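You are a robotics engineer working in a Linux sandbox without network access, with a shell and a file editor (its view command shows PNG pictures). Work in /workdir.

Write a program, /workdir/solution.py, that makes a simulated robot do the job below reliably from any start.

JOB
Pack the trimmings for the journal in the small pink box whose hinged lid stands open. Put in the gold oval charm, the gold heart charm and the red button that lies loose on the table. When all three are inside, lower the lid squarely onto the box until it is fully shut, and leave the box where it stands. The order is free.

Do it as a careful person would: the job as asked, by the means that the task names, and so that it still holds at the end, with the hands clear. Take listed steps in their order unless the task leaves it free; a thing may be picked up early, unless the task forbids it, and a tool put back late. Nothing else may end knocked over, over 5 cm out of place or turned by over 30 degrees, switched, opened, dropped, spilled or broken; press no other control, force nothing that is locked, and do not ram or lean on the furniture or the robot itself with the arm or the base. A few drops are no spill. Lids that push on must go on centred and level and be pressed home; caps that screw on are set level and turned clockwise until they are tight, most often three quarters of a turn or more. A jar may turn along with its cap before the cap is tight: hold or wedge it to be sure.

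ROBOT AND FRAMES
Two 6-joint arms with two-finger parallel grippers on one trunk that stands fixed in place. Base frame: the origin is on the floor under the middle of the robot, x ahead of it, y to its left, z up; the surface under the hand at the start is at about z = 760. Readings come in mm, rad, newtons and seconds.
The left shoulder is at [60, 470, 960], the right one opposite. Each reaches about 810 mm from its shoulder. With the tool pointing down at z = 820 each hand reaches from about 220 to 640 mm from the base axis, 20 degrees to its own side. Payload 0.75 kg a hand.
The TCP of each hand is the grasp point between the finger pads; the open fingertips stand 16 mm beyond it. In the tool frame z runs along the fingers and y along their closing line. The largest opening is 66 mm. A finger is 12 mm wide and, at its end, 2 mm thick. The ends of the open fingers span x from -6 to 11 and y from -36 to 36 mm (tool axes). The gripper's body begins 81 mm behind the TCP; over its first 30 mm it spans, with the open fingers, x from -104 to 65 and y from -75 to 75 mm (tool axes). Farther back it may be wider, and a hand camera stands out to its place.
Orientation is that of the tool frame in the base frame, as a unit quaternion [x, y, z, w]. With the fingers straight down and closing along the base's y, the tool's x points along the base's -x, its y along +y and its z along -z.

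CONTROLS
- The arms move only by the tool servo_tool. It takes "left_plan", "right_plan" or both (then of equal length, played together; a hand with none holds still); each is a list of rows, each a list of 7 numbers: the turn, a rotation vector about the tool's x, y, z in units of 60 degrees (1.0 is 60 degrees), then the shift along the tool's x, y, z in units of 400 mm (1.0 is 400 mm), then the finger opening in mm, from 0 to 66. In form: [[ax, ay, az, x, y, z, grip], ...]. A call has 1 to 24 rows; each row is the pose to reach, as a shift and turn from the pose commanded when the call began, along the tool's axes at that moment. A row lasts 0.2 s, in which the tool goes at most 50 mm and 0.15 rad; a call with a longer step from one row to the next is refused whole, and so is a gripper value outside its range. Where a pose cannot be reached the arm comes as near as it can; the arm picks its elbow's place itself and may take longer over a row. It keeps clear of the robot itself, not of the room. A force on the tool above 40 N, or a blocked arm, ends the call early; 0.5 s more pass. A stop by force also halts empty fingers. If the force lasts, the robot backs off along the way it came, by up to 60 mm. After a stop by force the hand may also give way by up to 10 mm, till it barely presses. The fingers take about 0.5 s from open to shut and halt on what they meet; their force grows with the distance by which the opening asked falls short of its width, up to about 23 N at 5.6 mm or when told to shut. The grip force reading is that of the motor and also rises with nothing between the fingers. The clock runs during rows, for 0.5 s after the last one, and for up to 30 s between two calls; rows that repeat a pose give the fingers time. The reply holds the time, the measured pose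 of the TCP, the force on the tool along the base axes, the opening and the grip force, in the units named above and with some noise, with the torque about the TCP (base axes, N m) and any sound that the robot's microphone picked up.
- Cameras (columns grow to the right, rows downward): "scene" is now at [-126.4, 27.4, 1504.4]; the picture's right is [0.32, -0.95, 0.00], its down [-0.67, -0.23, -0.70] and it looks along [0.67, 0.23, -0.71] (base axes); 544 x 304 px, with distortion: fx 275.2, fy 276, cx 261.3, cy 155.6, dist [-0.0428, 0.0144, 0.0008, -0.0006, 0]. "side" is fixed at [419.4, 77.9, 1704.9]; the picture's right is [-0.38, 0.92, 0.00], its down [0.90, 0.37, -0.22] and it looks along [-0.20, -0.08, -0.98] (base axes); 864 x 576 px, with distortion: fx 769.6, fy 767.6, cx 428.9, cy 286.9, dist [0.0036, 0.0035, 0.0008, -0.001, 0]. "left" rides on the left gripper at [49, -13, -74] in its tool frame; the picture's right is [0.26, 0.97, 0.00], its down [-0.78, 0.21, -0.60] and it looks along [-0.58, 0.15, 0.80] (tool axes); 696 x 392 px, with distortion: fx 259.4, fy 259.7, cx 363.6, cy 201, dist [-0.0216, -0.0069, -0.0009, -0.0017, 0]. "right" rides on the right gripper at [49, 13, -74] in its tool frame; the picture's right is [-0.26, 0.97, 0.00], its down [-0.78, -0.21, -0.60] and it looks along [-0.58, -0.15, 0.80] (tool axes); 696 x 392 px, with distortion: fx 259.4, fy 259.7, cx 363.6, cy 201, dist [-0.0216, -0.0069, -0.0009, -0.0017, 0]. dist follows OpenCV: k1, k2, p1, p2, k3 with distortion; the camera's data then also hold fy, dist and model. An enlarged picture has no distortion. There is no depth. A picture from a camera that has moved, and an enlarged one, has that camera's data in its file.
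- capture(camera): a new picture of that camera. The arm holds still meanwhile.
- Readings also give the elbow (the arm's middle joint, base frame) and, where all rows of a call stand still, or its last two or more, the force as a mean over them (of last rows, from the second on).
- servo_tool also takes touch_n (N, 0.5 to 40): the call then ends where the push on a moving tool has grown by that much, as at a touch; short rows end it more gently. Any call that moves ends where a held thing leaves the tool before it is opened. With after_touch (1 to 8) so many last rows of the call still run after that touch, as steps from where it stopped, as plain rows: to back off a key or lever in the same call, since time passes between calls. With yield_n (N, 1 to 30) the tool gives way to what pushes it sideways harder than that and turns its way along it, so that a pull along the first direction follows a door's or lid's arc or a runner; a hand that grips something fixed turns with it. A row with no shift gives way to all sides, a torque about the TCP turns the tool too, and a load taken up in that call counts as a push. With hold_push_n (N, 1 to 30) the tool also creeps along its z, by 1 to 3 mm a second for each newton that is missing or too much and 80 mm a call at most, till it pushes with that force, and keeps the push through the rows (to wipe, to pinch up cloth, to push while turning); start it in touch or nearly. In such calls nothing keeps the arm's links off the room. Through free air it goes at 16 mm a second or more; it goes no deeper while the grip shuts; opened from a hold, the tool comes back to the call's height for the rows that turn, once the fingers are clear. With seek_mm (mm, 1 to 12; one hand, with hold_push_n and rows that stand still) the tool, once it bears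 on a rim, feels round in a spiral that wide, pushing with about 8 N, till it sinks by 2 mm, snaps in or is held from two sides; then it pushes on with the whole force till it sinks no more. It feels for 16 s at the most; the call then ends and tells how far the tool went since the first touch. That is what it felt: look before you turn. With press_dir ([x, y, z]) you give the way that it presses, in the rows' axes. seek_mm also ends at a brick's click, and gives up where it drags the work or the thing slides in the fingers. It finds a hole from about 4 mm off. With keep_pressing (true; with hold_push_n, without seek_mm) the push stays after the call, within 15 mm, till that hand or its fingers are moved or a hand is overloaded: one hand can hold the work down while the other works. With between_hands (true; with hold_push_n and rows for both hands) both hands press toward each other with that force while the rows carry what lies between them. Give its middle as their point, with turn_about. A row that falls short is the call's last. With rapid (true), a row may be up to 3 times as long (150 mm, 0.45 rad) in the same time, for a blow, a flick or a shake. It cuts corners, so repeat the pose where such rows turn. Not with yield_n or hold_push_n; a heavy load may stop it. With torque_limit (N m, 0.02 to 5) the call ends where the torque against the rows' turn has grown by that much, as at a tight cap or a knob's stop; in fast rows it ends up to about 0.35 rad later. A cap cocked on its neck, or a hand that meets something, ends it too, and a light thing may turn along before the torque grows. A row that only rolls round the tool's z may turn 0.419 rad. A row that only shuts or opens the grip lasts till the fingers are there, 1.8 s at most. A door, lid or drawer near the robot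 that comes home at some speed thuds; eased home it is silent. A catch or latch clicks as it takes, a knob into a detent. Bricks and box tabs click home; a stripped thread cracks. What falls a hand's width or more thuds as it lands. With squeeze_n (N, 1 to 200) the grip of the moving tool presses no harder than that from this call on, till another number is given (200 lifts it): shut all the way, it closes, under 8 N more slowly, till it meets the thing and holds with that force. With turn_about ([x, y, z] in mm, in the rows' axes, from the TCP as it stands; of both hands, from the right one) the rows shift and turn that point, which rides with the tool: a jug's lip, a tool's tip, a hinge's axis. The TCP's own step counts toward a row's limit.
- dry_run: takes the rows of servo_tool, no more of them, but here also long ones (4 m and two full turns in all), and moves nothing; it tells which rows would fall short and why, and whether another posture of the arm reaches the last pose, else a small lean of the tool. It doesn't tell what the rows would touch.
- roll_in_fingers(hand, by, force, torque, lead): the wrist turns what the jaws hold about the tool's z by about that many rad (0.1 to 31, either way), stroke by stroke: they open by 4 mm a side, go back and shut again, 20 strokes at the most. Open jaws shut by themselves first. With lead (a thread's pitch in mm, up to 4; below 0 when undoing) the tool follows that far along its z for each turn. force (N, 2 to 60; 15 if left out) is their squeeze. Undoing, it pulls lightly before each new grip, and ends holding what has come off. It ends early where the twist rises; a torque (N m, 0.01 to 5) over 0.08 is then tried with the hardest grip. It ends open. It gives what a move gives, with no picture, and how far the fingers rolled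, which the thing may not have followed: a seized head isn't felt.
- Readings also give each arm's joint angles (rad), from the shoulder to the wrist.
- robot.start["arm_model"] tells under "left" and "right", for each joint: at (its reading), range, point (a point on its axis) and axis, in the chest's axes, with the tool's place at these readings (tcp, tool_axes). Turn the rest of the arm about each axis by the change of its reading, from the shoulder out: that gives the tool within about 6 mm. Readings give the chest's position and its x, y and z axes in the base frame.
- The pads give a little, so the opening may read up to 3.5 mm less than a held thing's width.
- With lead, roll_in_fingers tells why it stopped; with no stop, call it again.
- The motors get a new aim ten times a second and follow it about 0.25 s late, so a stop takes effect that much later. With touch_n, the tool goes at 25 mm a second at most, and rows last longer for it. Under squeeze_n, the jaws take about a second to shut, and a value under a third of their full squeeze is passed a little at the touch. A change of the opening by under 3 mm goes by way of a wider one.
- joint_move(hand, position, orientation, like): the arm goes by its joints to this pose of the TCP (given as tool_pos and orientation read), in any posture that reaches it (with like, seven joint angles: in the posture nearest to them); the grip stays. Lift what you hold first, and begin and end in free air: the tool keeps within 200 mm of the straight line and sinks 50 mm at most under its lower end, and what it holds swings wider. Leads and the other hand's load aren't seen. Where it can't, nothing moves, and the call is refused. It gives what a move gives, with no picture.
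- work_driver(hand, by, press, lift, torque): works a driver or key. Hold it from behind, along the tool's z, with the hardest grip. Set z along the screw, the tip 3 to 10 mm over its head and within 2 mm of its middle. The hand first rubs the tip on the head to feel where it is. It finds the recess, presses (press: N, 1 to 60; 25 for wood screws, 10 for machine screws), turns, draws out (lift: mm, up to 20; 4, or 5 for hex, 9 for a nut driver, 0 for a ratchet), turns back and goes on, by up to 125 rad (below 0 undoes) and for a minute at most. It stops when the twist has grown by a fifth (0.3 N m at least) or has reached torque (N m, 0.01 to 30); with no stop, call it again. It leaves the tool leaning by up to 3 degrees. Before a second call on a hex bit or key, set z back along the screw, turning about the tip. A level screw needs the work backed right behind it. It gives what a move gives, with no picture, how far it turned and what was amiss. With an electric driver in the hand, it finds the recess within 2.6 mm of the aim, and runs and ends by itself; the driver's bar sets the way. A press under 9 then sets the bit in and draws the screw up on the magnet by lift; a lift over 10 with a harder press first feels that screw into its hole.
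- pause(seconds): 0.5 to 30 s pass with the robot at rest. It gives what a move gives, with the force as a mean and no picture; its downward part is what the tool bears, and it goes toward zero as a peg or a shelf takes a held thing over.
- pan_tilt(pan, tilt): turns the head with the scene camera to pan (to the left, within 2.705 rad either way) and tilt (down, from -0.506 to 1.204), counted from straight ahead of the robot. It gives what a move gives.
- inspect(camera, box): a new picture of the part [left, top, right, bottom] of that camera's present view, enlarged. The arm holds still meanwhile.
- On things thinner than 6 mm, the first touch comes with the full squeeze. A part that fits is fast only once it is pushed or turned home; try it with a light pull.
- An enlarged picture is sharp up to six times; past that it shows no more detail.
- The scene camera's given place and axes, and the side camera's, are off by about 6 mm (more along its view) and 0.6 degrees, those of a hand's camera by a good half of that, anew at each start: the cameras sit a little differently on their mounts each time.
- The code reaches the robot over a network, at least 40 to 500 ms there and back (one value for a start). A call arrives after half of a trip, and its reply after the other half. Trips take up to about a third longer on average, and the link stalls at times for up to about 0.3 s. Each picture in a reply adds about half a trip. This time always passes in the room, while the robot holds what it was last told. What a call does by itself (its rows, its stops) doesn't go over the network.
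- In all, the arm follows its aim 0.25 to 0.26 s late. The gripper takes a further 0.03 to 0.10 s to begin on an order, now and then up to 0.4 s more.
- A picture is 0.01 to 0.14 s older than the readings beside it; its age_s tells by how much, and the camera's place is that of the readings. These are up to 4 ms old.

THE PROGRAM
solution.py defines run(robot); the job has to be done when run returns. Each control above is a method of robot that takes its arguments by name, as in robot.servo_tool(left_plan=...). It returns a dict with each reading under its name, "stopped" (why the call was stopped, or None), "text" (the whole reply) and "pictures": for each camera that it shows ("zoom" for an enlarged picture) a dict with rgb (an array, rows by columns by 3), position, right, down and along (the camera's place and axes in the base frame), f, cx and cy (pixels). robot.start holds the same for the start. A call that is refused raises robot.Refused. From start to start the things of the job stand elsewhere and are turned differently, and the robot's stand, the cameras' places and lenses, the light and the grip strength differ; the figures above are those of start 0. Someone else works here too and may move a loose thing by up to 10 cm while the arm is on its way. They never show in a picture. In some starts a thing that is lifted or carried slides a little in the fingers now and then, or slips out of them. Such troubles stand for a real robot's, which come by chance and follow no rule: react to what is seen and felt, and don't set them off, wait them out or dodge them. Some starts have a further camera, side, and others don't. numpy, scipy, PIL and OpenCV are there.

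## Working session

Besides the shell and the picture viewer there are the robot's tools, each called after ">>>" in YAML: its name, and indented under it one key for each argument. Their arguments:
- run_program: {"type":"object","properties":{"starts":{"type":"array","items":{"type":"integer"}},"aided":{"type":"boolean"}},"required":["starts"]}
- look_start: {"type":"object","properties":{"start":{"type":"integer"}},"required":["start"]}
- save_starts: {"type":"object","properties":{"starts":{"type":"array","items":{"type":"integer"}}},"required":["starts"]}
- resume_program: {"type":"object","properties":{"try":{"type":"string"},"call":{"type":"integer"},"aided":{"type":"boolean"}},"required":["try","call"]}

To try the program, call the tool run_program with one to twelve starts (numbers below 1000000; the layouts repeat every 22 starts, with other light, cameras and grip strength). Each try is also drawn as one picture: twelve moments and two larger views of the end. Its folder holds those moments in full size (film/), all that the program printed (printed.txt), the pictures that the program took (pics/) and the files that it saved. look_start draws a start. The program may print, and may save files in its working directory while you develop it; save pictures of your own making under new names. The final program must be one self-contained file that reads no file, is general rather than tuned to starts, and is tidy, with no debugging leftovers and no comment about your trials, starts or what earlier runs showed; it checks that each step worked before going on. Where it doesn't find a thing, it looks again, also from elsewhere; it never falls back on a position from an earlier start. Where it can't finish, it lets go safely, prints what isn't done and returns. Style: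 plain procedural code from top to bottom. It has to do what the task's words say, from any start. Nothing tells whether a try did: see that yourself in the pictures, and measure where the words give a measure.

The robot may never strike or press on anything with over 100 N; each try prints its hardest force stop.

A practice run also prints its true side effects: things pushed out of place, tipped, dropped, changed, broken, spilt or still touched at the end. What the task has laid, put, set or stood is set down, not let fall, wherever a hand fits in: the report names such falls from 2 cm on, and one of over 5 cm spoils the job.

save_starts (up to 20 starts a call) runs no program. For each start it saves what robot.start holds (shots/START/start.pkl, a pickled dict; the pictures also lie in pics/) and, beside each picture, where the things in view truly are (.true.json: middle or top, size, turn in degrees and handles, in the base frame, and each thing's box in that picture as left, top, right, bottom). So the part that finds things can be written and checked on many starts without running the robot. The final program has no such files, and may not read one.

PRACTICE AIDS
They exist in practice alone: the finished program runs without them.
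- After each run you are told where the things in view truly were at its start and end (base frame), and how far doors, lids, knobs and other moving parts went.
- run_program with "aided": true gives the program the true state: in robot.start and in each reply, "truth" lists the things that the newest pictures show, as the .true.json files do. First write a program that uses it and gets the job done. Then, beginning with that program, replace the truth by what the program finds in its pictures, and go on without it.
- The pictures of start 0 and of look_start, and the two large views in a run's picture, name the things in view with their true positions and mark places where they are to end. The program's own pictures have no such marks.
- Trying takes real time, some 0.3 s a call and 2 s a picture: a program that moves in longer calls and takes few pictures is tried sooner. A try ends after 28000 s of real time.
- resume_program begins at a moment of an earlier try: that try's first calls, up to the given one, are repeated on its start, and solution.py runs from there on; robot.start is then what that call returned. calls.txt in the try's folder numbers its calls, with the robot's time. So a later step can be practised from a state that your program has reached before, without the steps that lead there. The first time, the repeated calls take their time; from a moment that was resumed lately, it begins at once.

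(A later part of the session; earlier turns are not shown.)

```bash
cd /workdir; mkdir -p dev; cat > dev/common.py <<'E'
import pickle, json, glob, numpy as np
def load(n):
    s=pickle.load(open(f'/workdir/shots/{n}/start.pkl','rb'))
    T={}
    for f in glob.glob(f'/workdir/shots/{n}/pics/*.true.json'):
        for t in json.load(open(f))['things']: T[t['name']]=t
    return s,T
E
python3 -c "
import sys; sys.path.insert(0,'dev')
from common import *
names=set()
for n in range(40):
    s,T=load(n); names|=set(T)
    b=T['box of brass charms'];l=T['lid of the box of brass charms']
    print(n,list(s['pictures'])[-1],'box',b['centre'],b['size'],b['yaw'],b['foot_top_z'],'lid',l['pivot'],l['now'],'|',*[ (k[:2],T[k]['centre'][:2],T[k]['size'],T[k]['yaw']) if k in T else None for k in ['oval charm','heart charm','button']])
print(names)
for n in range(40):
    s,T=load(n)
    print(n,s['left_tool_pos'],s['right_tool_pos'],s['chest position'],s['chest axes'][0],s['head pan, tilt'],[(c,p['rgb'].shape[:2],p['f']) for c,p in s['pictures'].items()],s['pictures']['side']['position'] if 'side' in s['pictures'] else None)
"
```

```text
0 side box [414.0, -7.0, 778.0] [120.0, 85.0, 36.0] 68.0 [760.0, 796.0] lid [373.0, 10.0, 796.0] 105.0 | ('ov', [373.0, 187.0], [18.0, 28.0, 3.0], -171.0) ('he', [461.0, -195.0], [26.0, 23.0, 3.0], 48.0) ('bu', [404.0, -151.0], [22.0, 21.0, 4.0], 116.0)
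1 side box [356.0, 90.0, 778.0] [120.0, 85.0, 36.0] -66.0 [760.0, 796.0] lid [397.0, 108.0, 796.0] 105.0 | ('ov', [447.0, 158.0], [18.0, 28.0, 3.0], 103.0) ('he', [390.0, -152.0], [26.0, 23.0, 3.0], -109.0) ('bu', [361.0, -81.0], [22.0, 21.0, 4.0], -68.0)
2 side box [375.0, -36.0, 778.0] [120.0, 85.0, 36.0] -87.0 [760.0, 796.0] lid [419.0, -34.0, 796.0] 105.0 | ('ov', [451.0, 205.0], [18.0, 28.0, 3.0], 107.0) ('he', [455.0, -118.0], [26.0, 23.0, 3.0], -70.0) ('bu', [291.0, -9.0], [22.0, 21.0, 4.0], -30.0)
3 side box [378.0, 55.0, 778.0] [120.0, 85.0, 36.0] 23.0 [760.0, 796.0] lid [360.0, 96.0, 796.0] 105.0 | ('ov', [493.0, 152.0], [18.0, 28.0, 3.0], 49.0) ('he', [485.0, -69.0], [26.0, 23.0, 3.0], -137.0) ('bu', [405.0, -33.0], [22.0, 21.0, 4.0], -83.0)
4 side box [446.0, 85.0, 778.0] [120.0, 85.0, 36.0] 60.0 [760.0, 796.0] lid [408.0, 107.0, 796.0] 105.0 | ('ov', [504.0, 213.0], [18.0, 28.0, 3.0], -29.0) ('he', [413.0, -210.0], [26.0, 23.0, 3.0], 33.0) ('bu', [326.0, -175.0], [22.0, 21.0, 4.0], 20.0)
5 side box [398.0, 5.0, 778.0] [120.0, 85.0, 36.0] 85.0 [760.0, 796.0] lid [354.0, 9.0, 796.0] 105.0 | ('ov', [504.0, 145.0], [18.0, 28.0, 3.0], 30.0) ('he', [472.0, -143.0], [26.0, 23.0, 3.0], -163.0) ('bu', [435.0, -168.0], [22.0, 21.0, 4.0], 111.0)
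6 side box [460.0, 5.0, 778.0] [120.0, 85.0, 36.0] 81.0 [760.0, 796.0] lid [416.0, 12.0, 796.0] 105.0 | ('ov', [475.0, 146.0], [18.0, 28.0, 3.0], 84.0) ('he', [482.0, -187.0], [26.0, 23.0, 3.0], -149.0) ('bu', [465.0, -234.0], [22.0, 21.0, 4.0], 65.0)
7 side box [349.0, 73.0, 778.0] [120.0, 85.0, 36.0] -23.0 [760.0, 796.0] lid [366.0, 114.0, 796.0] 105.0 | ('ov', [471.0, 14.0], [18.0, 28.0, 3.0], -103.0) ('he', [436.0, -87.0], [26.0, 23.0, 3.0], 38.0) ('bu', [384.0, -136.0], [22.0, 21.0, 4.0], 1.0)
8 side box [398.0, 84.0, 778.0] [120.0, 85.0, 36.0] -115.0 [760.0, 796.0] lid [438.0, 65.0, 796.0] 105.0 | ('ov', [340.0, 182.0], [18.0, 28.0, 3.0], 103.0) ('he', [354.0, -161.0], [26.0, 23.0, 3.0], 41.0) ('bu', [380.0, -25.0], [22.0, 21.0, 4.0], 65.0)
9 side box [449.0, -10.0, 778.0] [120.0, 85.0, 36.0] 64.0 [760.0, 796.0] lid [409.0, 10.0, 796.0] 105.0 | ('ov', [377.0, 147.0], [18.0, 28.0, 3.0], 65.0) ('he', [396.0, -170.0], [26.0, 23.0, 3.0], -1.0) ('bu', [333.0, -112.0], [22.0, 21.0, 4.0], -39.0)
10 side box [454.0, 22.0, 778.0] [120.0, 85.0, 36.0] 100.0 [760.0, 796.0] lid [410.0, 14.0, 796.0] 105.0 | ('ov', [431.0, 214.0], [18.0, 28.0, 3.0], -136.0) ('he', [356.0, -50.0], [26.0, 23.0, 3.0], -153.0) ('bu', [268.0, -113.0], [22.0, 21.0, 4.0], -118.0)
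11 side box [345.0, -72.0, 778.0] [120.0, 85.0, 36.0] 77.0 [760.0, 796.0] lid [302.0, -62.0, 796.0] 105.0 | ('ov', [505.0, 191.0], [18.0, 28.0, 3.0], -93.0) ('he', [468.0, -128.0], [26.0, 23.0, 3.0], -155.0) ('bu', [457.0, -170.0], [22.0, 21.0, 4.0], -127.0)
12 side box [366.0, 72.0, 778.0] [120.0, 85.0, 36.0] 16.0 [760.0, 796.0] lid [354.0, 115.0, 796.0] 105.0 | ('ov', [337.0, 162.0], [18.0, 28.0, 3.0], -87.0) ('he', [365.0, -160.0], [26.0, 23.0, 3.0], -55.0) ('bu', [409.0, -134.0], [22.0, 21.0, 4.0], 34.0)
13 side box [363.0, -2.0, 778.0] [120.0, 85.0, 36.0] 154.0 [760.0, 796.0] lid [343.0, -42.0, 796.0] 105.0 | ('ov', [478.0, 232.0], [18.0, 28.0, 3.0], -25.0) ('he', [396.0, -184.0], [26.0, 23.0, 3.0], 44.0) ('bu', [462.0, -160.0], [22.0, 21.0, 4.0], 133.0)
14 side box [363.0, 23.0, 778.0] [120.0, 85.0, 36.0] 15.0 [760.0, 796.0] lid [351.0, 66.0, 796.0] 105.0 | ('ov', [350.0, 114.0], [18.0, 28.0, 3.0], 61.0) ('he', [394.0, -170.0], [26.0, 23.0, 3.0], -55.0) ('bu', [379.0, -53.0], [22.0, 21.0, 4.0], 53.0)
15 side box [369.0, 106.0, 778.0] [120.0, 85.0, 36.0] -96.0 [760.0, 796.0] lid [413.0, 102.0, 796.0] 105.0 | ('ov', [474.0, 158.0], [18.0, 28.0, 3.0], -41.0) ('he', [434.0, -70.0], [26.0, 23.0, 3.0], -111.0) ('bu', [441.0, -186.0], [22.0, 21.0, 4.0], 119.0)
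16 side box [400.0, 65.0, 778.0] [120.0, 85.0, 36.0] -78.0 [760.0, 796.0] lid [444.0, 74.0, 796.0] 105.0 | ('ov', [484.0, 165.0], [18.0, 28.0, 3.0], -12.0) ('he', [397.0, -210.0], [26.0, 23.0, 3.0], -108.0) ('bu', [319.0, -87.0], [22.0, 21.0, 4.0], -1.0)
17 side box [452.0, -600.0, 778.0] [120.0, 85.0, 36.0] -155.0 [760.0, 796.0] lid [471.0, -641.0, 796.0] 105.0 | ('ov', [636.0, -534.0], [18.0, 28.0, 3.0], 173.0) ('he', [485.0, -774.0], [26.0, 23.0, 3.0], -175.0) ('bu', [436.0, -728.0], [22.0, 21.0, 4.0], -59.0)
18 side box [419.0, 29.0, 778.0] [120.0, 85.0, 36.0] -82.0 [760.0, 796.0] lid [463.0, 35.0, 796.0] 105.0 | ('ov', [490.0, 190.0], [18.0, 28.0, 3.0], -29.0) ('he', [394.0, -97.0], [26.0, 23.0, 3.0], 5.0) ('bu', [325.0, -119.0], [22.0, 21.0, 4.0], -105.0)
19 side box [383.0, -11.0, 778.0] [120.0, 85.0, 36.0] -22.0 [760.0, 796.0] lid [400.0, 30.0, 796.0] 105.0 | ('ov', [354.0, 122.0], [18.0, 28.0, 3.0], -99.0) ('he', [424.0, -218.0], [26.0, 23.0, 3.0], 17.0) ('bu', [436.0, -111.0], [22.0, 21.0, 4.0], 113.0)
20 side box [360.0, 30.0, 778.0] [120.0, 85.0, 36.0] 26.0 [760.0, 796.0] lid [341.0, 70.0, 796.0] 105.0 | ('ov', [475.0, 203.0], [18.0, 28.0, 3.0], 121.0) ('he', [366.0, -166.0], [26.0, 23.0, 3.0], -153.0) ('bu', [313.0, -148.0], [22.0, 21.0, 4.0], -30.0)
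21 side box [454.0, 82.0, 778.0] [120.0, 85.0, 36.0] 104.0 [760.0, 796.0] lid [411.0, 71.0, 796.0] 105.0 | ('ov', [354.0, 112.0], [18.0, 28.0, 3.0], 13.0) ('he', [399.0, -130.0], [26.0, 23.0, 3.0], 9.0) ('bu', [266.0, -104.0], [22.0, 21.0, 4.0], 54.0)
22 side box [414.0, -7.0, 778.0] [120.0, 85.0, 36.0] 68.0 [760.0, 796.0] lid [373.0, 10.0, 796.0] 105.0 | ('ov', [373.0, 187.0], [18.0, 28.0, 3.0], -171.0) ('he', [461.0, -194.0], [26.0, 23.0, 3.0], 48.0) ('bu', [404.0, -151.0], [22.0, 21.0, 4.0], 116.0)
23 side box [356.0, 90.0, 778.0] [120.0, 85.0, 36.0] -66.0 [760.0, 796.0] lid [397.0, 108.0, 796.0] 105.0 | ('ov', [447.0, 158.0], [18.0, 28.0, 3.0], 104.0) ('he', [390.0, -152.0], [26.0, 23.0, 3.0], -109.0) ('bu', [361.0, -81.0], [22.0, 21.0, 4.0], -68.0)
24 side box [375.0, -36.0, 778.0] [120.0, 85.0, 36.0] -87.0 [760.0, 796.0] lid [419.0, -34.0, 796.0] 105.0 | ('ov', [451.0, 205.0], [18.0, 28.0, 3.0], 107.0) ('he', [455.0, -118.0], [26.0, 23.0, 3.0], -70.0) ('bu', [291.0, -9.0], [22.0, 21.0, 4.0], -30.0)
25 side box [378.0, 55.0, 778.0] [120.0, 85.0, 36.0] 23.0 [760.0, 796.0] lid [360.0, 96.0, 796.0] 105.0 | ('ov', [493.0, 152.0], [18.0, 28.0, 3.0], 49.0) ('he', [485.0, -68.0], [26.0, 23.0, 3.0], -137.0) ('bu', [405.0, -33.0], [22.0, 21.0, 4.0], -83.0)
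26 side box [446.0, 85.0, 778.0] [120.0, 85.0, 36.0] 60.0 [760.0, 796.0] lid [408.0, 107.0, 796.0] 105.0 | ('ov', [504.0, 213.0], [18.0, 28.0, 3.0], -29.0) ('he', [413.0, -210.0], [26.0, 23.0, 3.0], 33.0) ('bu', [326.0, -175.0], [22.0, 21.0, 4.0], 20.0)
27 side box [398.0, 5.0, 778.0] [120.0, 85.0, 36.0] 85.0 [760.0, 796.0] lid [354.0, 9.0, 796.0] 105.0 | ('ov', [504.0, 145.0], [18.0, 28.0, 3.0], 30.0) ('he', [472.0, -143.0], [26.0, 23.0, 3.0], -163.0) ('bu', [435.0, -168.0], [22.0, 21.0, 4.0], 111.0)
28 side box [460.0, 5.0, 778.0] [120.0, 85.0, 36.0] 81.0 [760.0, 796.0] lid [416.0, 12.0, 796.0] 105.0 | ('ov', [475.0, 146.0], [18.0, 28.0, 3.0], 84.0) ('he', [482.0, -187.0], [26.0, 23.0, 3.0], -149.0) ('bu', [465.0, -234.0], [22.0, 21.0, 4.0], 65.0)
29 side box [349.0, 73.0, 778.0] [120.0, 85.0, 36.0] -23.0 [760.0, 796.0] lid [366.0, 114.0, 796.0] 105.0 | ('ov', [471.0, 14.0], [18.0, 28.0, 3.0], -103.0) ('he', [436.0, -87.0], [26.0, 23.0, 3.0], 38.0) ('bu', [384.0, -136.0], [22.0, 21.0, 4.0], 1.0)
30 side box [398.0, 84.0, 778.0] [120.0, 85.0, 36.0] -115.0 [760.0, 796.0] lid [438.0, 65.0, 796.0] 105.0 | ('ov', [340.0, 182.0], [18.0, 28.0, 3.0], 103.0) ('he', [354.0, -161.0], [26.0, 23.0, 3.0], 41.0) ('bu', [380.0, -25.0], [22.0, 21.0, 4.0], 65.0)
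31 side box [449.0, -10.0, 778.0] [120.0, 85.0, 36.0] 64.0 [760.0, 796.0] lid [409.0, 10.0, 796.0] 105.0 | ('ov', [377.0, 147.0], [18.0, 28.0, 3.0], 65.0) ('he', [396.0, -170.0], [26.0, 23.0, 3.0], -1.0) ('bu', [333.0, -112.0], [22.0, 21.0, 4.0], -39.0)
32 side box [454.0, 22.0, 778.0] [120.0, 85.0, 36.0] 100.0 [760.0, 796.0] lid [410.0, 14.0, 796.0] 105.0 | ('ov', [431.0, 214.0], [18.0, 28.0, 3.0], -136.0) ('he', [356.0, -50.0], [26.0, 23.0, 3.0], -153.0) ('bu', [268.0, -113.0], [22.0, 21.0, 4.0], -118.0)
33 side box [345.0, -72.0, 778.0] [120.0, 85.0, 36.0] 77.0 [760.0, 796.0] lid [302.0, -62.0, 796.0] 105.0 | ('ov', [505.0, 191.0], [18.0, 28.0, 3.0], -93.0) ('he', [468.0, -128.0], [26.0, 23.0, 3.0], -155.0) ('bu', [457.0, -170.0], [22.0, 21.0, 4.0], -127.0)
34 side box [366.0, 72.0, 778.0] [120.0, 85.0, 36.0] 16.0 [760.0, 796.0] lid [354.0, 115.0, 796.0] 105.0 | ('ov', [337.0, 162.0], [18.0, 28.0, 3.0], -87.0) ('he', [365.0, -160.0], [26.0, 23.0, 3.0], -55.0) ('bu', [409.0, -134.0], [22.0, 21.0, 4.0], 34.0)
35 side box [363.0, -2.0, 778.0] [120.0, 85.0, 36.0] 153.0 [760.0, 796.0] lid [343.0, -42.0, 796.0] 105.0 | ('ov', [478.0, 232.0], [18.0, 28.0, 3.0], -25.0) ('he', [395.0, -184.0], [26.0, 23.0, 3.0], 44.0) ('bu', [462.0, -160.0], [22.0, 21.0, 4.0], 133.0)
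36 side box [363.0, 23.0, 778.0] [120.0, 85.0, 36.0] 15.0 [760.0, 796.0] lid [351.0, 66.0, 796.0] 105.0 | ('ov', [350.0, 114.0], [18.0, 28.0, 3.0], 61.0) ('he', [394.0, -170.0], [26.0, 23.0, 3.0], -55.0) ('bu', [379.0, -53.0], [22.0, 21.0, 4.0], 53.0)
37 side box [369.0, 106.0, 778.0] [120.0, 85.0, 36.0] -96.0 [760.0, 796.0] lid [413.0, 102.0, 796.0] 105.0 | ('ov', [474.0, 158.0], [18.0, 28.0, 3.0], -41.0) ('he', [434.0, -70.0], [26.0, 23.0, 3.0], -111.0) ('bu', [441.0, -186.0], [22.0, 21.0, 4.0], 119.0)
38 side box [400.0, 65.0, 778.0] [120.0, 85.0, 36.0] -78.0 [760.0, 796.0] lid [444.0, 74.0, 796.0] 105.0 | ('ov', [484.0, 165.0], [18.0, 28.0, 3.0], -12.0) ('he', [397.0, -210.0], [26.0, 23.0, 3.0], -108.0) ('bu', [319.0, -87.0], [22.0, 21.0, 4.0], -1.0)
39 side box [452.0, -600.0, 778.0] [120.0, 85.0, 36.0] -155.0 [760.0, 796.0] lid [471.0, -641.0, 796.0] 105.0 | ('ov', [636.0, -534.0], [18.0, 28.0, 3.0], 173.0) ('he', [485.0, -774.0], [26.0, 23.0, 3.0], -175.0) ('bu', [436.0, -728.0], [22.0, 21.0, 4.0], -59.0)
{'ink pad lid', '11 Janvier 1896 date stamp', 'embosser lever', 'grey pear stamp', 'No 7 number stamp', 'heart charm', 'oval charm', 'box of brass charms', 'button', 'manila tag', 'square acrylic block', 'lid of the box of brass charms', 'small monogram stamp', 'postcard lettering stamp', 'scrap paper sheet', 'black ink pad', 'long lettering stamp', 'pink ledger card', 'Fevrier month stamp', 'craft mat'}
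0 [334.5, 115.1, 981.5] [370.1, -194.5, 1020.0] [0.0, -0.1, 960.2] [1.0, -0.0002, 0.0] [0.328, 0.791] [('scene', (304, 544), 275.2), ('right', (392, 696), 259.4), ('left', (392, 696), 259.4), ('side', (576, 864), 769.6)] [ 419.4   77.9 1704.9]
1 [349.5, 230.6, 1045.2] [281.4, -71.1, 1068.2] [0.0, 0.0, 960.1] [1.0, -0.0002, 0.0] [0.099, 1.011] [('scene', (304, 544), 254.2), ('right', (392, 696), 259.4), ('left', (392, 696), 259.4), ('side', (576, 864), 760.3)] [ 578.4   62.2 1623.3]
2 [264.2, 120.6, 1091.0] [389.2, -151.8, 981.8] [0.2, -0.1, 959.9] [1.0, -0.0002, 0.0] [-0.051, 0.997] [('scene', (304, 544), 264.6), ('right', (392, 696), 259.4), ('left', (392, 696), 259.4), ('side', (576, 864), 715.0)] [ 500.5  -83.4 1665.8]
3 [301.1, 187.4, 1085.0] [278.8, -79.0, 1072.2] [-0.0, 0.1, 960.1] [1.0, -0.0002, 0.0] [0.438, 0.948] [('scene', (304, 544), 262.0), ('right', (392, 696), 259.4), ('left', (392, 696), 259.4), ('side', (576, 864), 747.0)] [ 549.5   47.2 1646.5]
4 [305.8, 178.7, 1063.4] [330.4, -127.8, 1026.5] [-0.1, -0.1, 959.8] [1.0, 0.0, 0.0] [0.272, 1.077] [('scene', (304, 544), 275.6), ('right', (392, 696), 259.4), ('left', (392, 696), 259.4), ('side', (576, 864), 632.9)] [ 537.2   69.8 1697. ]
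5 [336.6, 109.7, 981.8] [358.1, -216.6, 1061.7] [-0.2, -0.0, 960.1] [1.0, -0.0002, 0.0] [-0.161, 1.04] [('scene', (304, 544), 218.6), ('right', (392, 696), 259.4), ('left', (392, 696), 259.4), ('side', (576, 864), 731.2)] [ 576.4  -57.4 1659.1]
6 [337.7, 105.3, 1011.2] [314.8, -162.2, 1082.1] [-0.1, 0.0, 960.0] [1.0, -0.0002, 0.0] [-0.442, 0.714] [('scene', (304, 544), 217.4), ('right', (392, 696), 259.4), ('left', (392, 696), 259.4), ('side', (576, 864), 688.8)] [ 484.9 -188.8 1670.7]
7 [310.6, 170.6, 1093.0] [320.7, -149.9, 1032.2] [-0.1, 0.1, 959.8] [1.0, -0.0002, 0.0] [-0.152, 0.937] [('scene', (304, 544), 257.1), ('right', (392, 696), 259.4), ('left', (392, 696), 259.4), ('side', (576, 864), 769.6)] [ 542.9  125.4 1602.2]
8 [381.4, 258.9, 1034.9] [347.5, -69.4, 1037.7] [0.0, -0.0, 960.2] [1.0, 0.0, 0.0] [-0.188, 0.916] [('scene', (304, 544), 260.8), ('right', (392, 696), 259.4), ('left', (392, 696), 259.4), ('side', (576, 864), 769.6)] [  45.   -49.3 1644.7]
9 [272.4, 99.7, 1061.2] [325.1, -140.2, 1022.5] [0.0, 0.1, 959.9] [1.0, -0.0002, 0.0] [-0.208, 1.079] [('scene', (304, 544), 220.2), ('right', (392, 696), 259.4), ('left', (392, 696), 259.4), ('side', (576, 864), 769.6)] [ 498.6  128.2 1618.7]
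10 [326.5, 137.1, 1056.5] [380.7, -172.8, 981.9] [0.1, 0.1, 960.0] [1.0, -0.0002, 0.0] [0.136, 0.822] [('scene', (304, 544), 226.0), ('right', (392, 696), 259.4), ('left', (392, 696), 259.4), ('side', (576, 864), 769.6)] [ 510.  -171.8 2003.1]
11 [343.6, 85.9, 1010.1] [297.9, -191.4, 1099.3] [0.0, 0.0, 960.2] [1.0, -0.0002, 0.0] [-0.311, 0.918] [('scene', (304, 544), 269.5), ('right', (392, 696), 259.4), ('left', (392, 696), 259.4), ('side', (576, 864), 622.2)] [ 453.2   93.8 1709. ]
12 [349.6, 230.8, 1066.0] [334.4, -116.8, 1009.9] [0.0, -0.2, 960.0] [1.0, -0.0002, 0.0] [0.183, 1.035] [('scene', (304, 544), 218.4), ('right', (392, 696), 259.4), ('left', (392, 696), 259.4), ('side', (576, 864), 769.6)] [  58.2  137.3 1652. ]
13 [334.0, 116.5, 981.4] [321.3, -149.6, 1034.9] [0.1, 0.2, 959.8] [1.0, 0.0, 0.0] [0.443, 0.88] [('scene', (304, 544), 201.5), ('right', (392, 696), 259.4), ('left', (392, 696), 259.4), ('side', (576, 864), 703.8)] [ 272.3   91.4 1722. ]
14 [334.5, 116.8, 982.1] [330.2, -127.3, 1014.8] [0.1, -0.0, 960.1] [1.0, 0.0, 0.0] [0.157, 0.967] [('scene', (304, 544), 253.6), ('right', (392, 696), 259.4), ('left', (392, 696), 259.4), ('side', (576, 864), 769.6)] [  45.6  -93.5 1632.9]
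15 [345.8, 235.9, 1094.7] [343.1, -87.6, 1041.1] [0.1, -0.1, 960.0] [1.0, -0.0002, 0.0] [-0.145, 0.761] [('scene', (304, 544), 265.6), ('right', (392, 696), 259.4), ('left', (392, 696), 259.4), ('side', (576, 864), 710.4)] [ 476.7  225.  1659.9]
16 [400.0, 204.2, 1003.5] [338.2, -103.2, 981.3] [0.0, -0.2, 960.1] [1.0, -0.0002, 0.0] [-0.138, 0.759] [('scene', (304, 544), 221.7), ('right', (392, 696), 259.4), ('left', (392, 696), 259.4), ('side', (576, 864), 673.8)] [  30.1 -106.6 1664.3]
17 [286.3, -41.7, 979.3] [304.4, -465.7, 1066.8] [-0.1, 0.0, 960.0] [1.0, 0.0, 0.0] [-0.541, 0.801] [('scene', (304, 544), 276.8), ('right', (392, 696), 259.4), ('left', (392, 696), 259.4), ('side', (576, 864), 769.6)] [ 449.  -463.  1817.3]
18 [260.4, 128.6, 1102.0] [339.9, -96.5, 980.7] [0.0, 0.1, 959.9] [1.0, 0.0, 0.0] [0.058, 1.038] [('scene', (304, 544), 248.5), ('right', (392, 696), 259.4), ('left', (392, 696), 259.4), ('side', (576, 864), 733.7)] [ 585.1   63.2 1640.3]
19 [333.0, 120.6, 982.1] [319.4, -153.0, 1033.4] [-0.1, 0.0, 960.0] [1.0, 0.0, 0.0] [-0.209, 0.901] [('scene', (304, 544), 273.5), ('right', (392, 696), 259.4), ('left', (392, 696), 259.4), ('side', (576, 864), 730.9)] [ 556.  -103.9 1638.4]
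20 [363.4, 207.4, 1045.5] [379.6, -175.8, 982.7] [0.2, 0.1, 960.0] [1.0, -0.0002, 0.0] [0.269, 0.953] [('scene', (304, 544), 202.3), ('right', (392, 696), 259.4), ('left', (392, 696), 259.4), ('side', (576, 864), 582.7)] [ 163.9  -37.2 1706.3]
21 [324.0, 143.4, 1010.9] [337.4, -106.5, 981.8] [0.1, 0.2, 960.1] [1.0, -0.0002, 0.0] [0.49, 1.15] [('scene', (304, 544), 206.4), ('right', (392, 696), 259.4), ('left', (392, 696), 259.4), ('side', (576, 864), 559.3)] [  17.7 -112.4 1624.3]
22 [339.6, 99.8, 1030.0] [318.3, -155.6, 1024.6] [0.1, -0.1, 960.0] [1.0, 0.0, 0.0] [-0.068, 1.037] [('scene', (304, 544), 267.0), ('right', (392, 696), 259.4), ('left', (392, 696), 259.4), ('side', (576, 864), 769.6)] [ 506.   295.4 2008. ]
23 [367.9, 199.2, 1012.0] [342.8, -87.8, 981.5] [-0.2, -0.1, 960.2] [1.0, 0.0, 0.0] [-0.367, 1.129] [('scene', (304, 544), 223.3), ('right', (392, 696), 259.4), ('left', (392, 696), 259.4), ('side', (576, 864), 724.4)] [ 488.3  159.8 1630.9]
24 [335.9, 112.2, 981.4] [271.5, -102.2, 1063.0] [-0.1, 0.2, 960.1] [1.0, -0.0002, 0.0] [0.049, 0.887] [('scene', (304, 544), 226.8), ('right', (392, 696), 259.4), ('left', (392, 696), 259.4), ('side', (576, 864), 769.6)] [3.0640e+02 1.4000e+00 1.7169e+03]
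25 [395.0, 245.2, 1031.4] [345.7, -72.0, 980.9] [0.1, -0.1, 960.0] [1.0, 0.0, 0.0] [-0.204, 1.077] [('scene', (304, 544), 219.2), ('right', (392, 696), 259.4), ('left', (392, 696), 259.4), ('side', (576, 864), 769.6)] [ 489.5  135.4 1677.2]
26 [315.9, 160.7, 1070.8] [321.2, -148.9, 1044.4] [0.1, -0.2, 960.0] [1.0, 0.0, 0.0] [0.122, 0.761] [('scene', (304, 544), 239.5), ('right', (392, 696), 259.4), ('left', (392, 696), 259.4), ('side', (576, 864), 769.6)] [ 313.9  142.5 1724.4]
27 [340.8, 95.7, 1018.9] [270.3, -105.0, 1060.2] [0.1, -0.2, 960.0] [1.0, -0.0002, 0.0] [0.129, 0.791] [('scene', (304, 544), 216.8), ('right', (392, 696), 259.4), ('left', (392, 696), 259.4), ('side', (576, 864), 712.3)] [ 521.8   13.6 1669.5]
28 [328.5, 131.5, 1025.8] [352.7, -225.1, 1037.8] [0.1, 0.1, 960.1] [1.0, -0.0002, 0.0] [-0.342, 0.737] [('scene', (304, 544), 276.9), ('right', (392, 696), 259.4), ('left', (392, 696), 259.4), ('side', (576, 864), 769.6)] [ 245.2   -3.5 1695.6]
29 [404.3, 240.9, 1022.4] [263.6, -120.8, 1093.7] [0.1, -0.0, 960.0] [1.0, 0.0, 0.0] [0.129, 1.087] [('scene', (304, 544), 234.5), ('right', (392, 696), 259.4), ('left', (392, 696), 259.4), ('side', (576, 864), 769.6)] [ 487.7  223.6 1625. ]
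30 [381.2, 171.5, 981.4] [333.5, -119.5, 1036.1] [0.0, -0.1, 960.1] [1.0, -0.0002, 0.0] [-0.248, 1.035] [('scene', (304, 544), 264.2), ('right', (392, 696), 259.4), ('left', (392, 696), 259.4), ('side', (576, 864), 769.6)] [  52.3  -82.3 1623.2]
31 [321.6, 149.3, 1057.0] [325.4, -139.3, 1010.2] [-0.0, 0.1, 960.1] [1.0, 0.0, 0.0] [0.204, 0.934] [('scene', (304, 544), 232.2), ('right', (392, 696), 259.4), ('left', (392, 696), 259.4), ('side', (576, 864), 723.5)] [ 534.4   61.1 1617.6]
32 [322.4, 146.2, 1025.8] [382.5, -168.7, 982.0] [0.0, 0.1, 960.1] [1.0, -0.0002, 0.0] [0.124, 0.944] [('scene', (304, 544), 216.0), ('right', (392, 696), 259.4), ('left', (392, 696), 259.4), ('side', (576, 864), 742.0)] [  -4.5   72.8 1648.3]
33 [358.4, 678.2, 1032.0] [370.8, -193.6, 1036.4] [-0.1, -0.0, 959.9] [1.0, -0.0002, 0.0] [0.182, 1.061] [('scene', (304, 544), 245.4), ('right', (392, 696), 259.4), ('left', (392, 696), 259.4), ('side', (576, 864), 769.6)] [ 222.    78.2 1873.7]
34 [357.9, 216.9, 1017.0] [342.8, -89.2, 1022.4] [-0.0, -0.1, 960.1] [1.0, 0.0, 0.0] [-0.185, 0.864] [('scene', (304, 544), 246.1), ('right', (392, 696), 259.4), ('left', (392, 696), 259.4), ('side', (576, 864), 769.6)] [  72.8  174.9 1643.5]
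35 [271.5, 102.2, 1072.3] [310.5, -170.7, 1080.9] [0.0, -0.1, 959.9] [1.0, -0.0002, 0.0] [0.361, 0.803] [('scene', (304, 544), 243.1), ('right', (392, 696), 259.4), ('left', (392, 696), 259.4), ('side', (576, 864), 769.6)] [ 600.6  242.8 2009.2]
36 [319.3, 154.2, 1046.3] [338.2, -103.9, 981.4] [-0.1, -0.0, 959.9] [1.0, -0.0002, 0.0] [0.15, 0.953] [('scene', (304, 544), 244.4), ('right', (392, 696), 259.4), ('left', (392, 696), 259.4), ('side', (576, 864), 769.6)] [  52.8  139.2 1628.7]
37 [374.3, 187.4, 1013.8] [328.0, -134.0, 1040.7] [0.1, -0.1, 960.1] [1.0, -0.0002, 0.0] [-0.225, 0.867] [('scene', (304, 544), 252.3), ('right', (392, 696), 259.4), ('left', (392, 696), 259.4), ('side', (576, 864), 682.8)] [ 321.4  134.2 1679.9]
38 [326.7, 137.4, 1001.8] [277.8, -82.4, 1053.8] [0.1, 0.0, 960.1] [1.0, -0.0002, 0.0] [-0.438, 0.883] [('scene', (304, 544), 234.9), ('right', (392, 696), 259.4), ('left', (392, 696), 259.4), ('side', (576, 864), 656.9)] [ 399.5   80.4 1704.5]
39 [289.1, -12.6, 979.5] [317.6, -476.4, 1109.2] [-0.0, 0.2, 960.0] [1.0, 0.0, 0.0] [-0.398, 0.73] [('scene', (304, 544), 265.6), ('right', (392, 696), 259.4), ('left', (392, 696), 259.4), ('side', (576, 864), 769.6)] [ 794.1 -484.8 2111.6]
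```

```bash
cd /workdir; cat > dev/mont.py <<'E'
import sys; sys.path.insert(0,'/workdir/dev')
from common import *
import cv2
def proj(p,X):
    X=np.atleast_2d(X)-p['position']
    x=X@p['right']/(X@p['along']); y=X@p['down']/(X@p['along'])
    k1,k2,p1,p2,k3=p.get('dist',[0]*5)
    r2=x*x+y*y; d=1+k1*r2+k2*r2*r2
    return np.c_[p['cx']+p['f']*(x*d+2*p1*x*y+p2*(r2+2*x*x)),p['cy']+p.get('fy',p['f'])*(y*d+p1*(r2+2*y*y)+2*p2*x*y)]
def ortho(p,c,half=300,z=760,sc=1.0):
    n=int(2*half*sc)
    u=(np.arange(n)-n/2)/sc
    Y,X=np.meshgrid(c[1]-u,c[0]-u)
    q=proj(p,np.c_[X.ravel(),Y.ravel(),np.full(n*n,z)]).astype(np.float32).reshape(n,n,2)
    return cv2.remap(p['rgb'],q[...,0],q[...,1],cv2.INTER_LINEAR)
def grid(ims,cols):
    h=max(i.shape[0] for i in ims); w=max(i.shape[1] for i in ims)
    rows=-(-len(ims)//cols); G=np.zeros((rows*h,cols*w,3),np.uint8)
    for k,i in enumerate(ims): G[k//cols*h:k//cols*h+i.shape[0],k%cols*w:k%cols*w+i.shape[1]]=i
    return G
def lab(i,t):
    i=np.ascontiguousarray(i).copy(); cv2.putText(i,str(t),(5,20),0,0.6,(255,255,0),2); return i
def save(n,i): cv2.imwrite(n,i[...,::-1])
if __name__=='__main__':
    ims=[];sc=[]
    for n in range(22):
        s,T=load(n)
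        ims.append(lab(ortho(s['pictures']['side'],T['box of brass charms']['centre'],sc=0.55),n))
        sc.append(lab(s['pictures']['scene']['rgb'],n))
    save('dev/m_side.png',grid(ims,6)); save('dev/m_scene.png',grid(sc[10:22],3))
E
python3 dev/mont.py
```

```text
(no output)
```

View /workdir/dev/m_side.png

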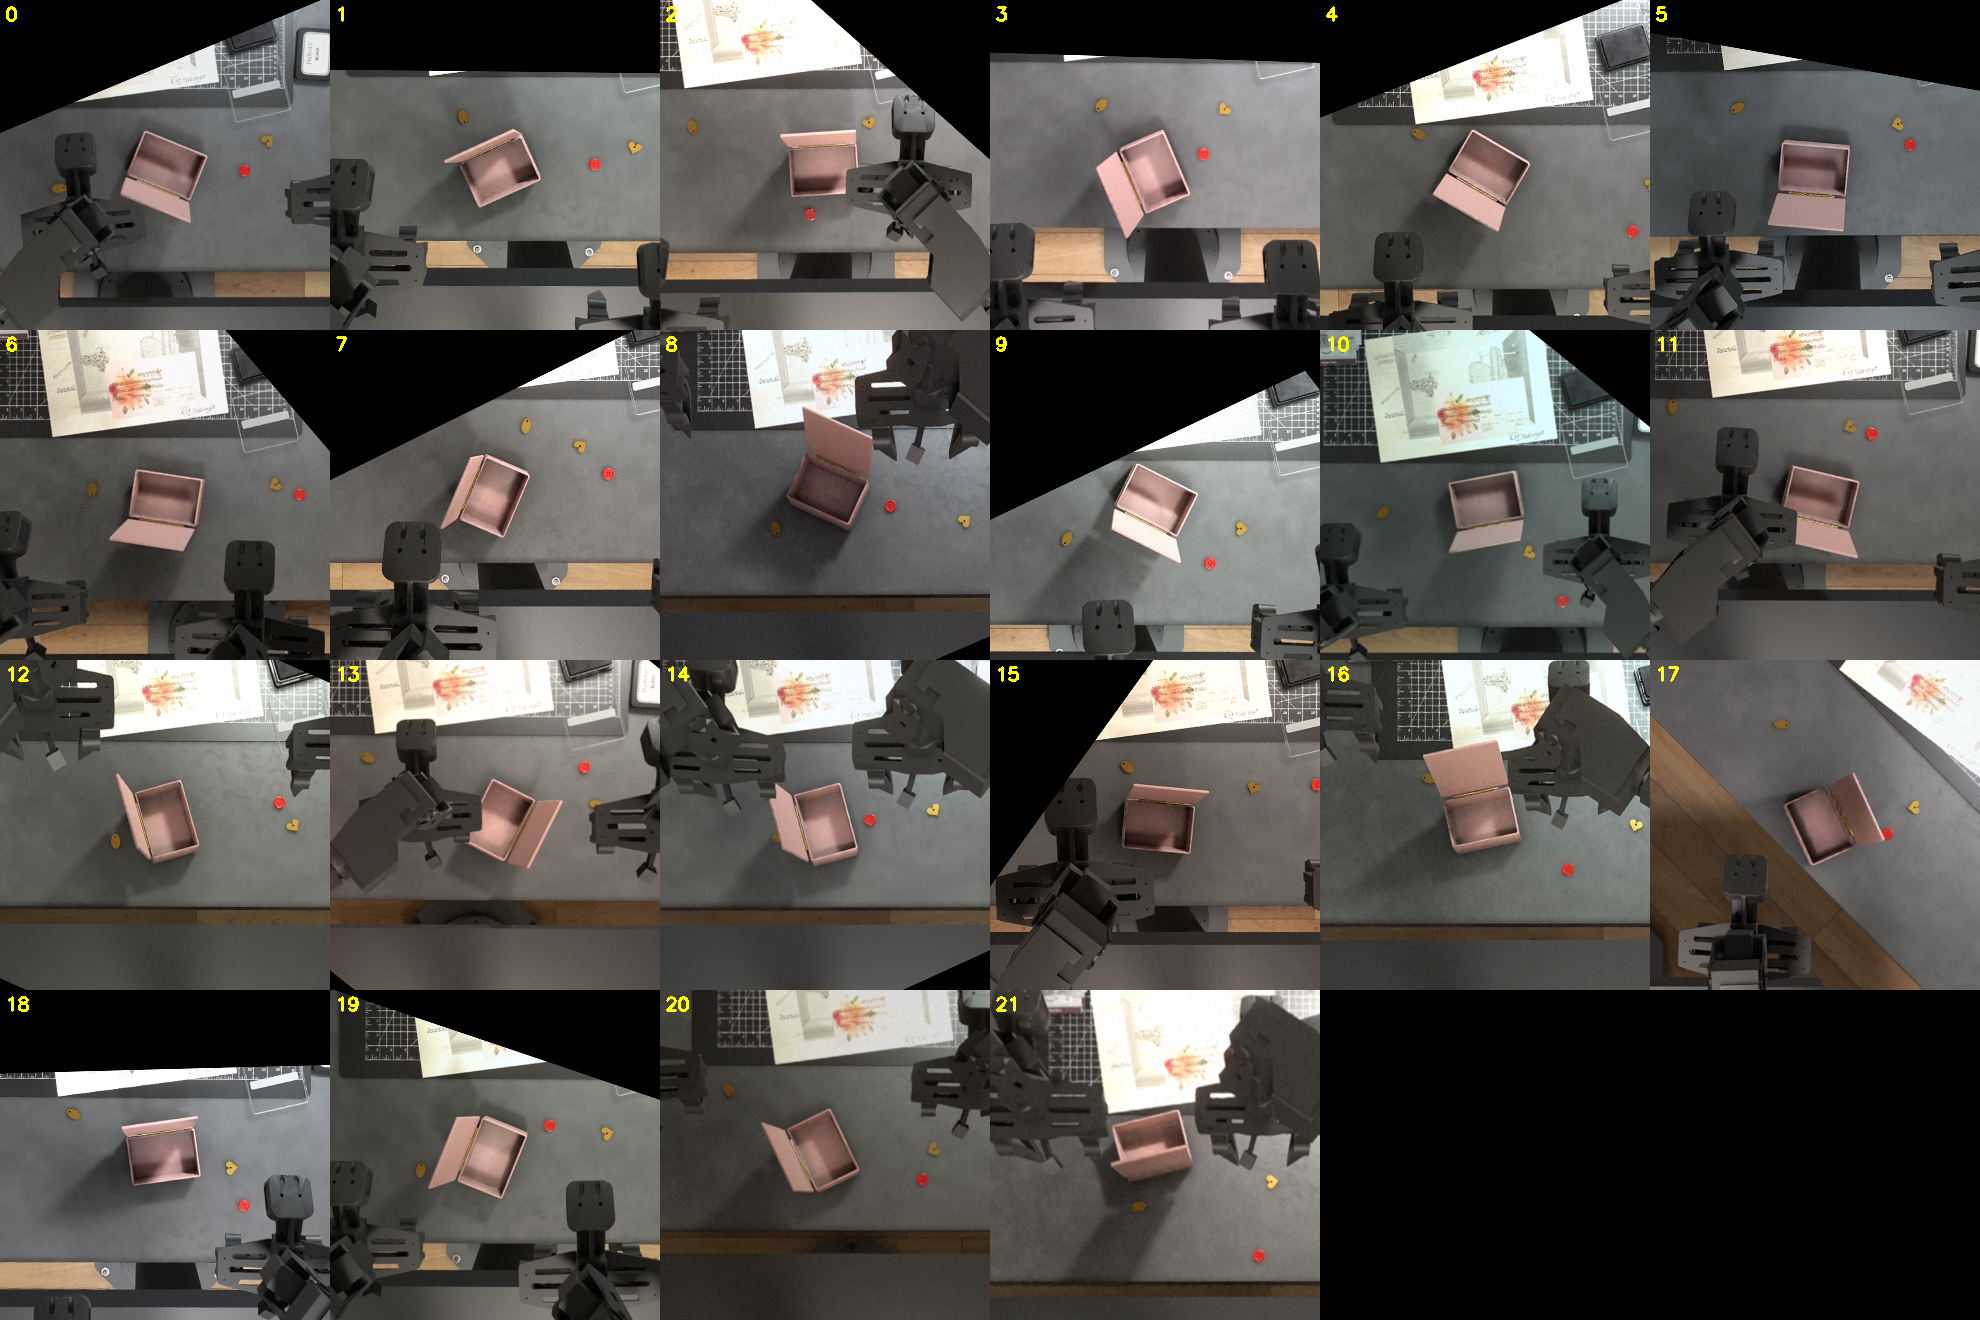

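View /workdir/dev/m_scene.png

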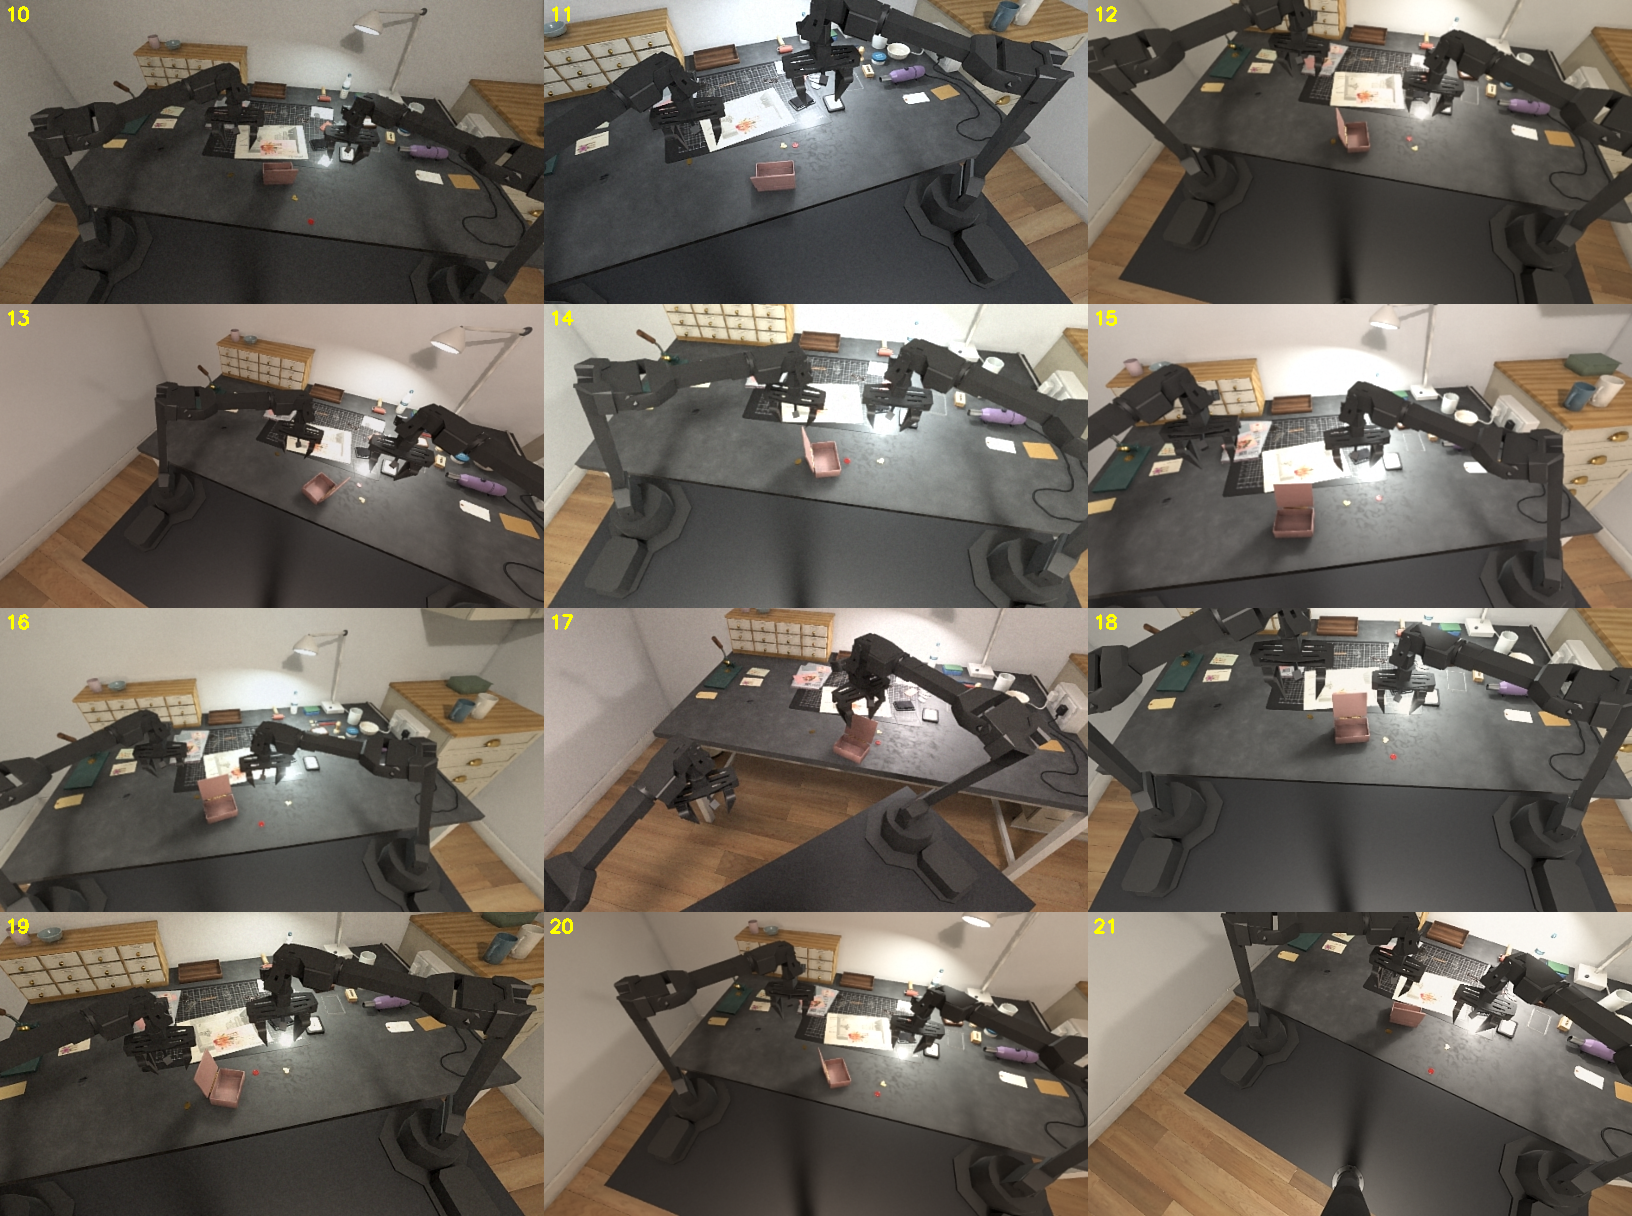

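```bash
cd /workdir; python3 -c "
import sys; sys.path.insert(0,'dev')
from mont import *
ims=[]
for n in [1,8,12,17]:
    s,T=load(n)
    for c in ['left','right']:
        p=s['pictures'][c]; im=lab(p['rgb'],f'{n} {c}')
        for k in ['oval charm','heart charm','button']:
            q=proj(p,np.array(T[k]['centre']))[0]
            cv2.drawMarker(im,(int(q[0]),int(q[1])),(0,255,0),0,8)
        ims.append(im)
save('dev/m.png',grid(ims,2))
"
```

```text
(no output)
```

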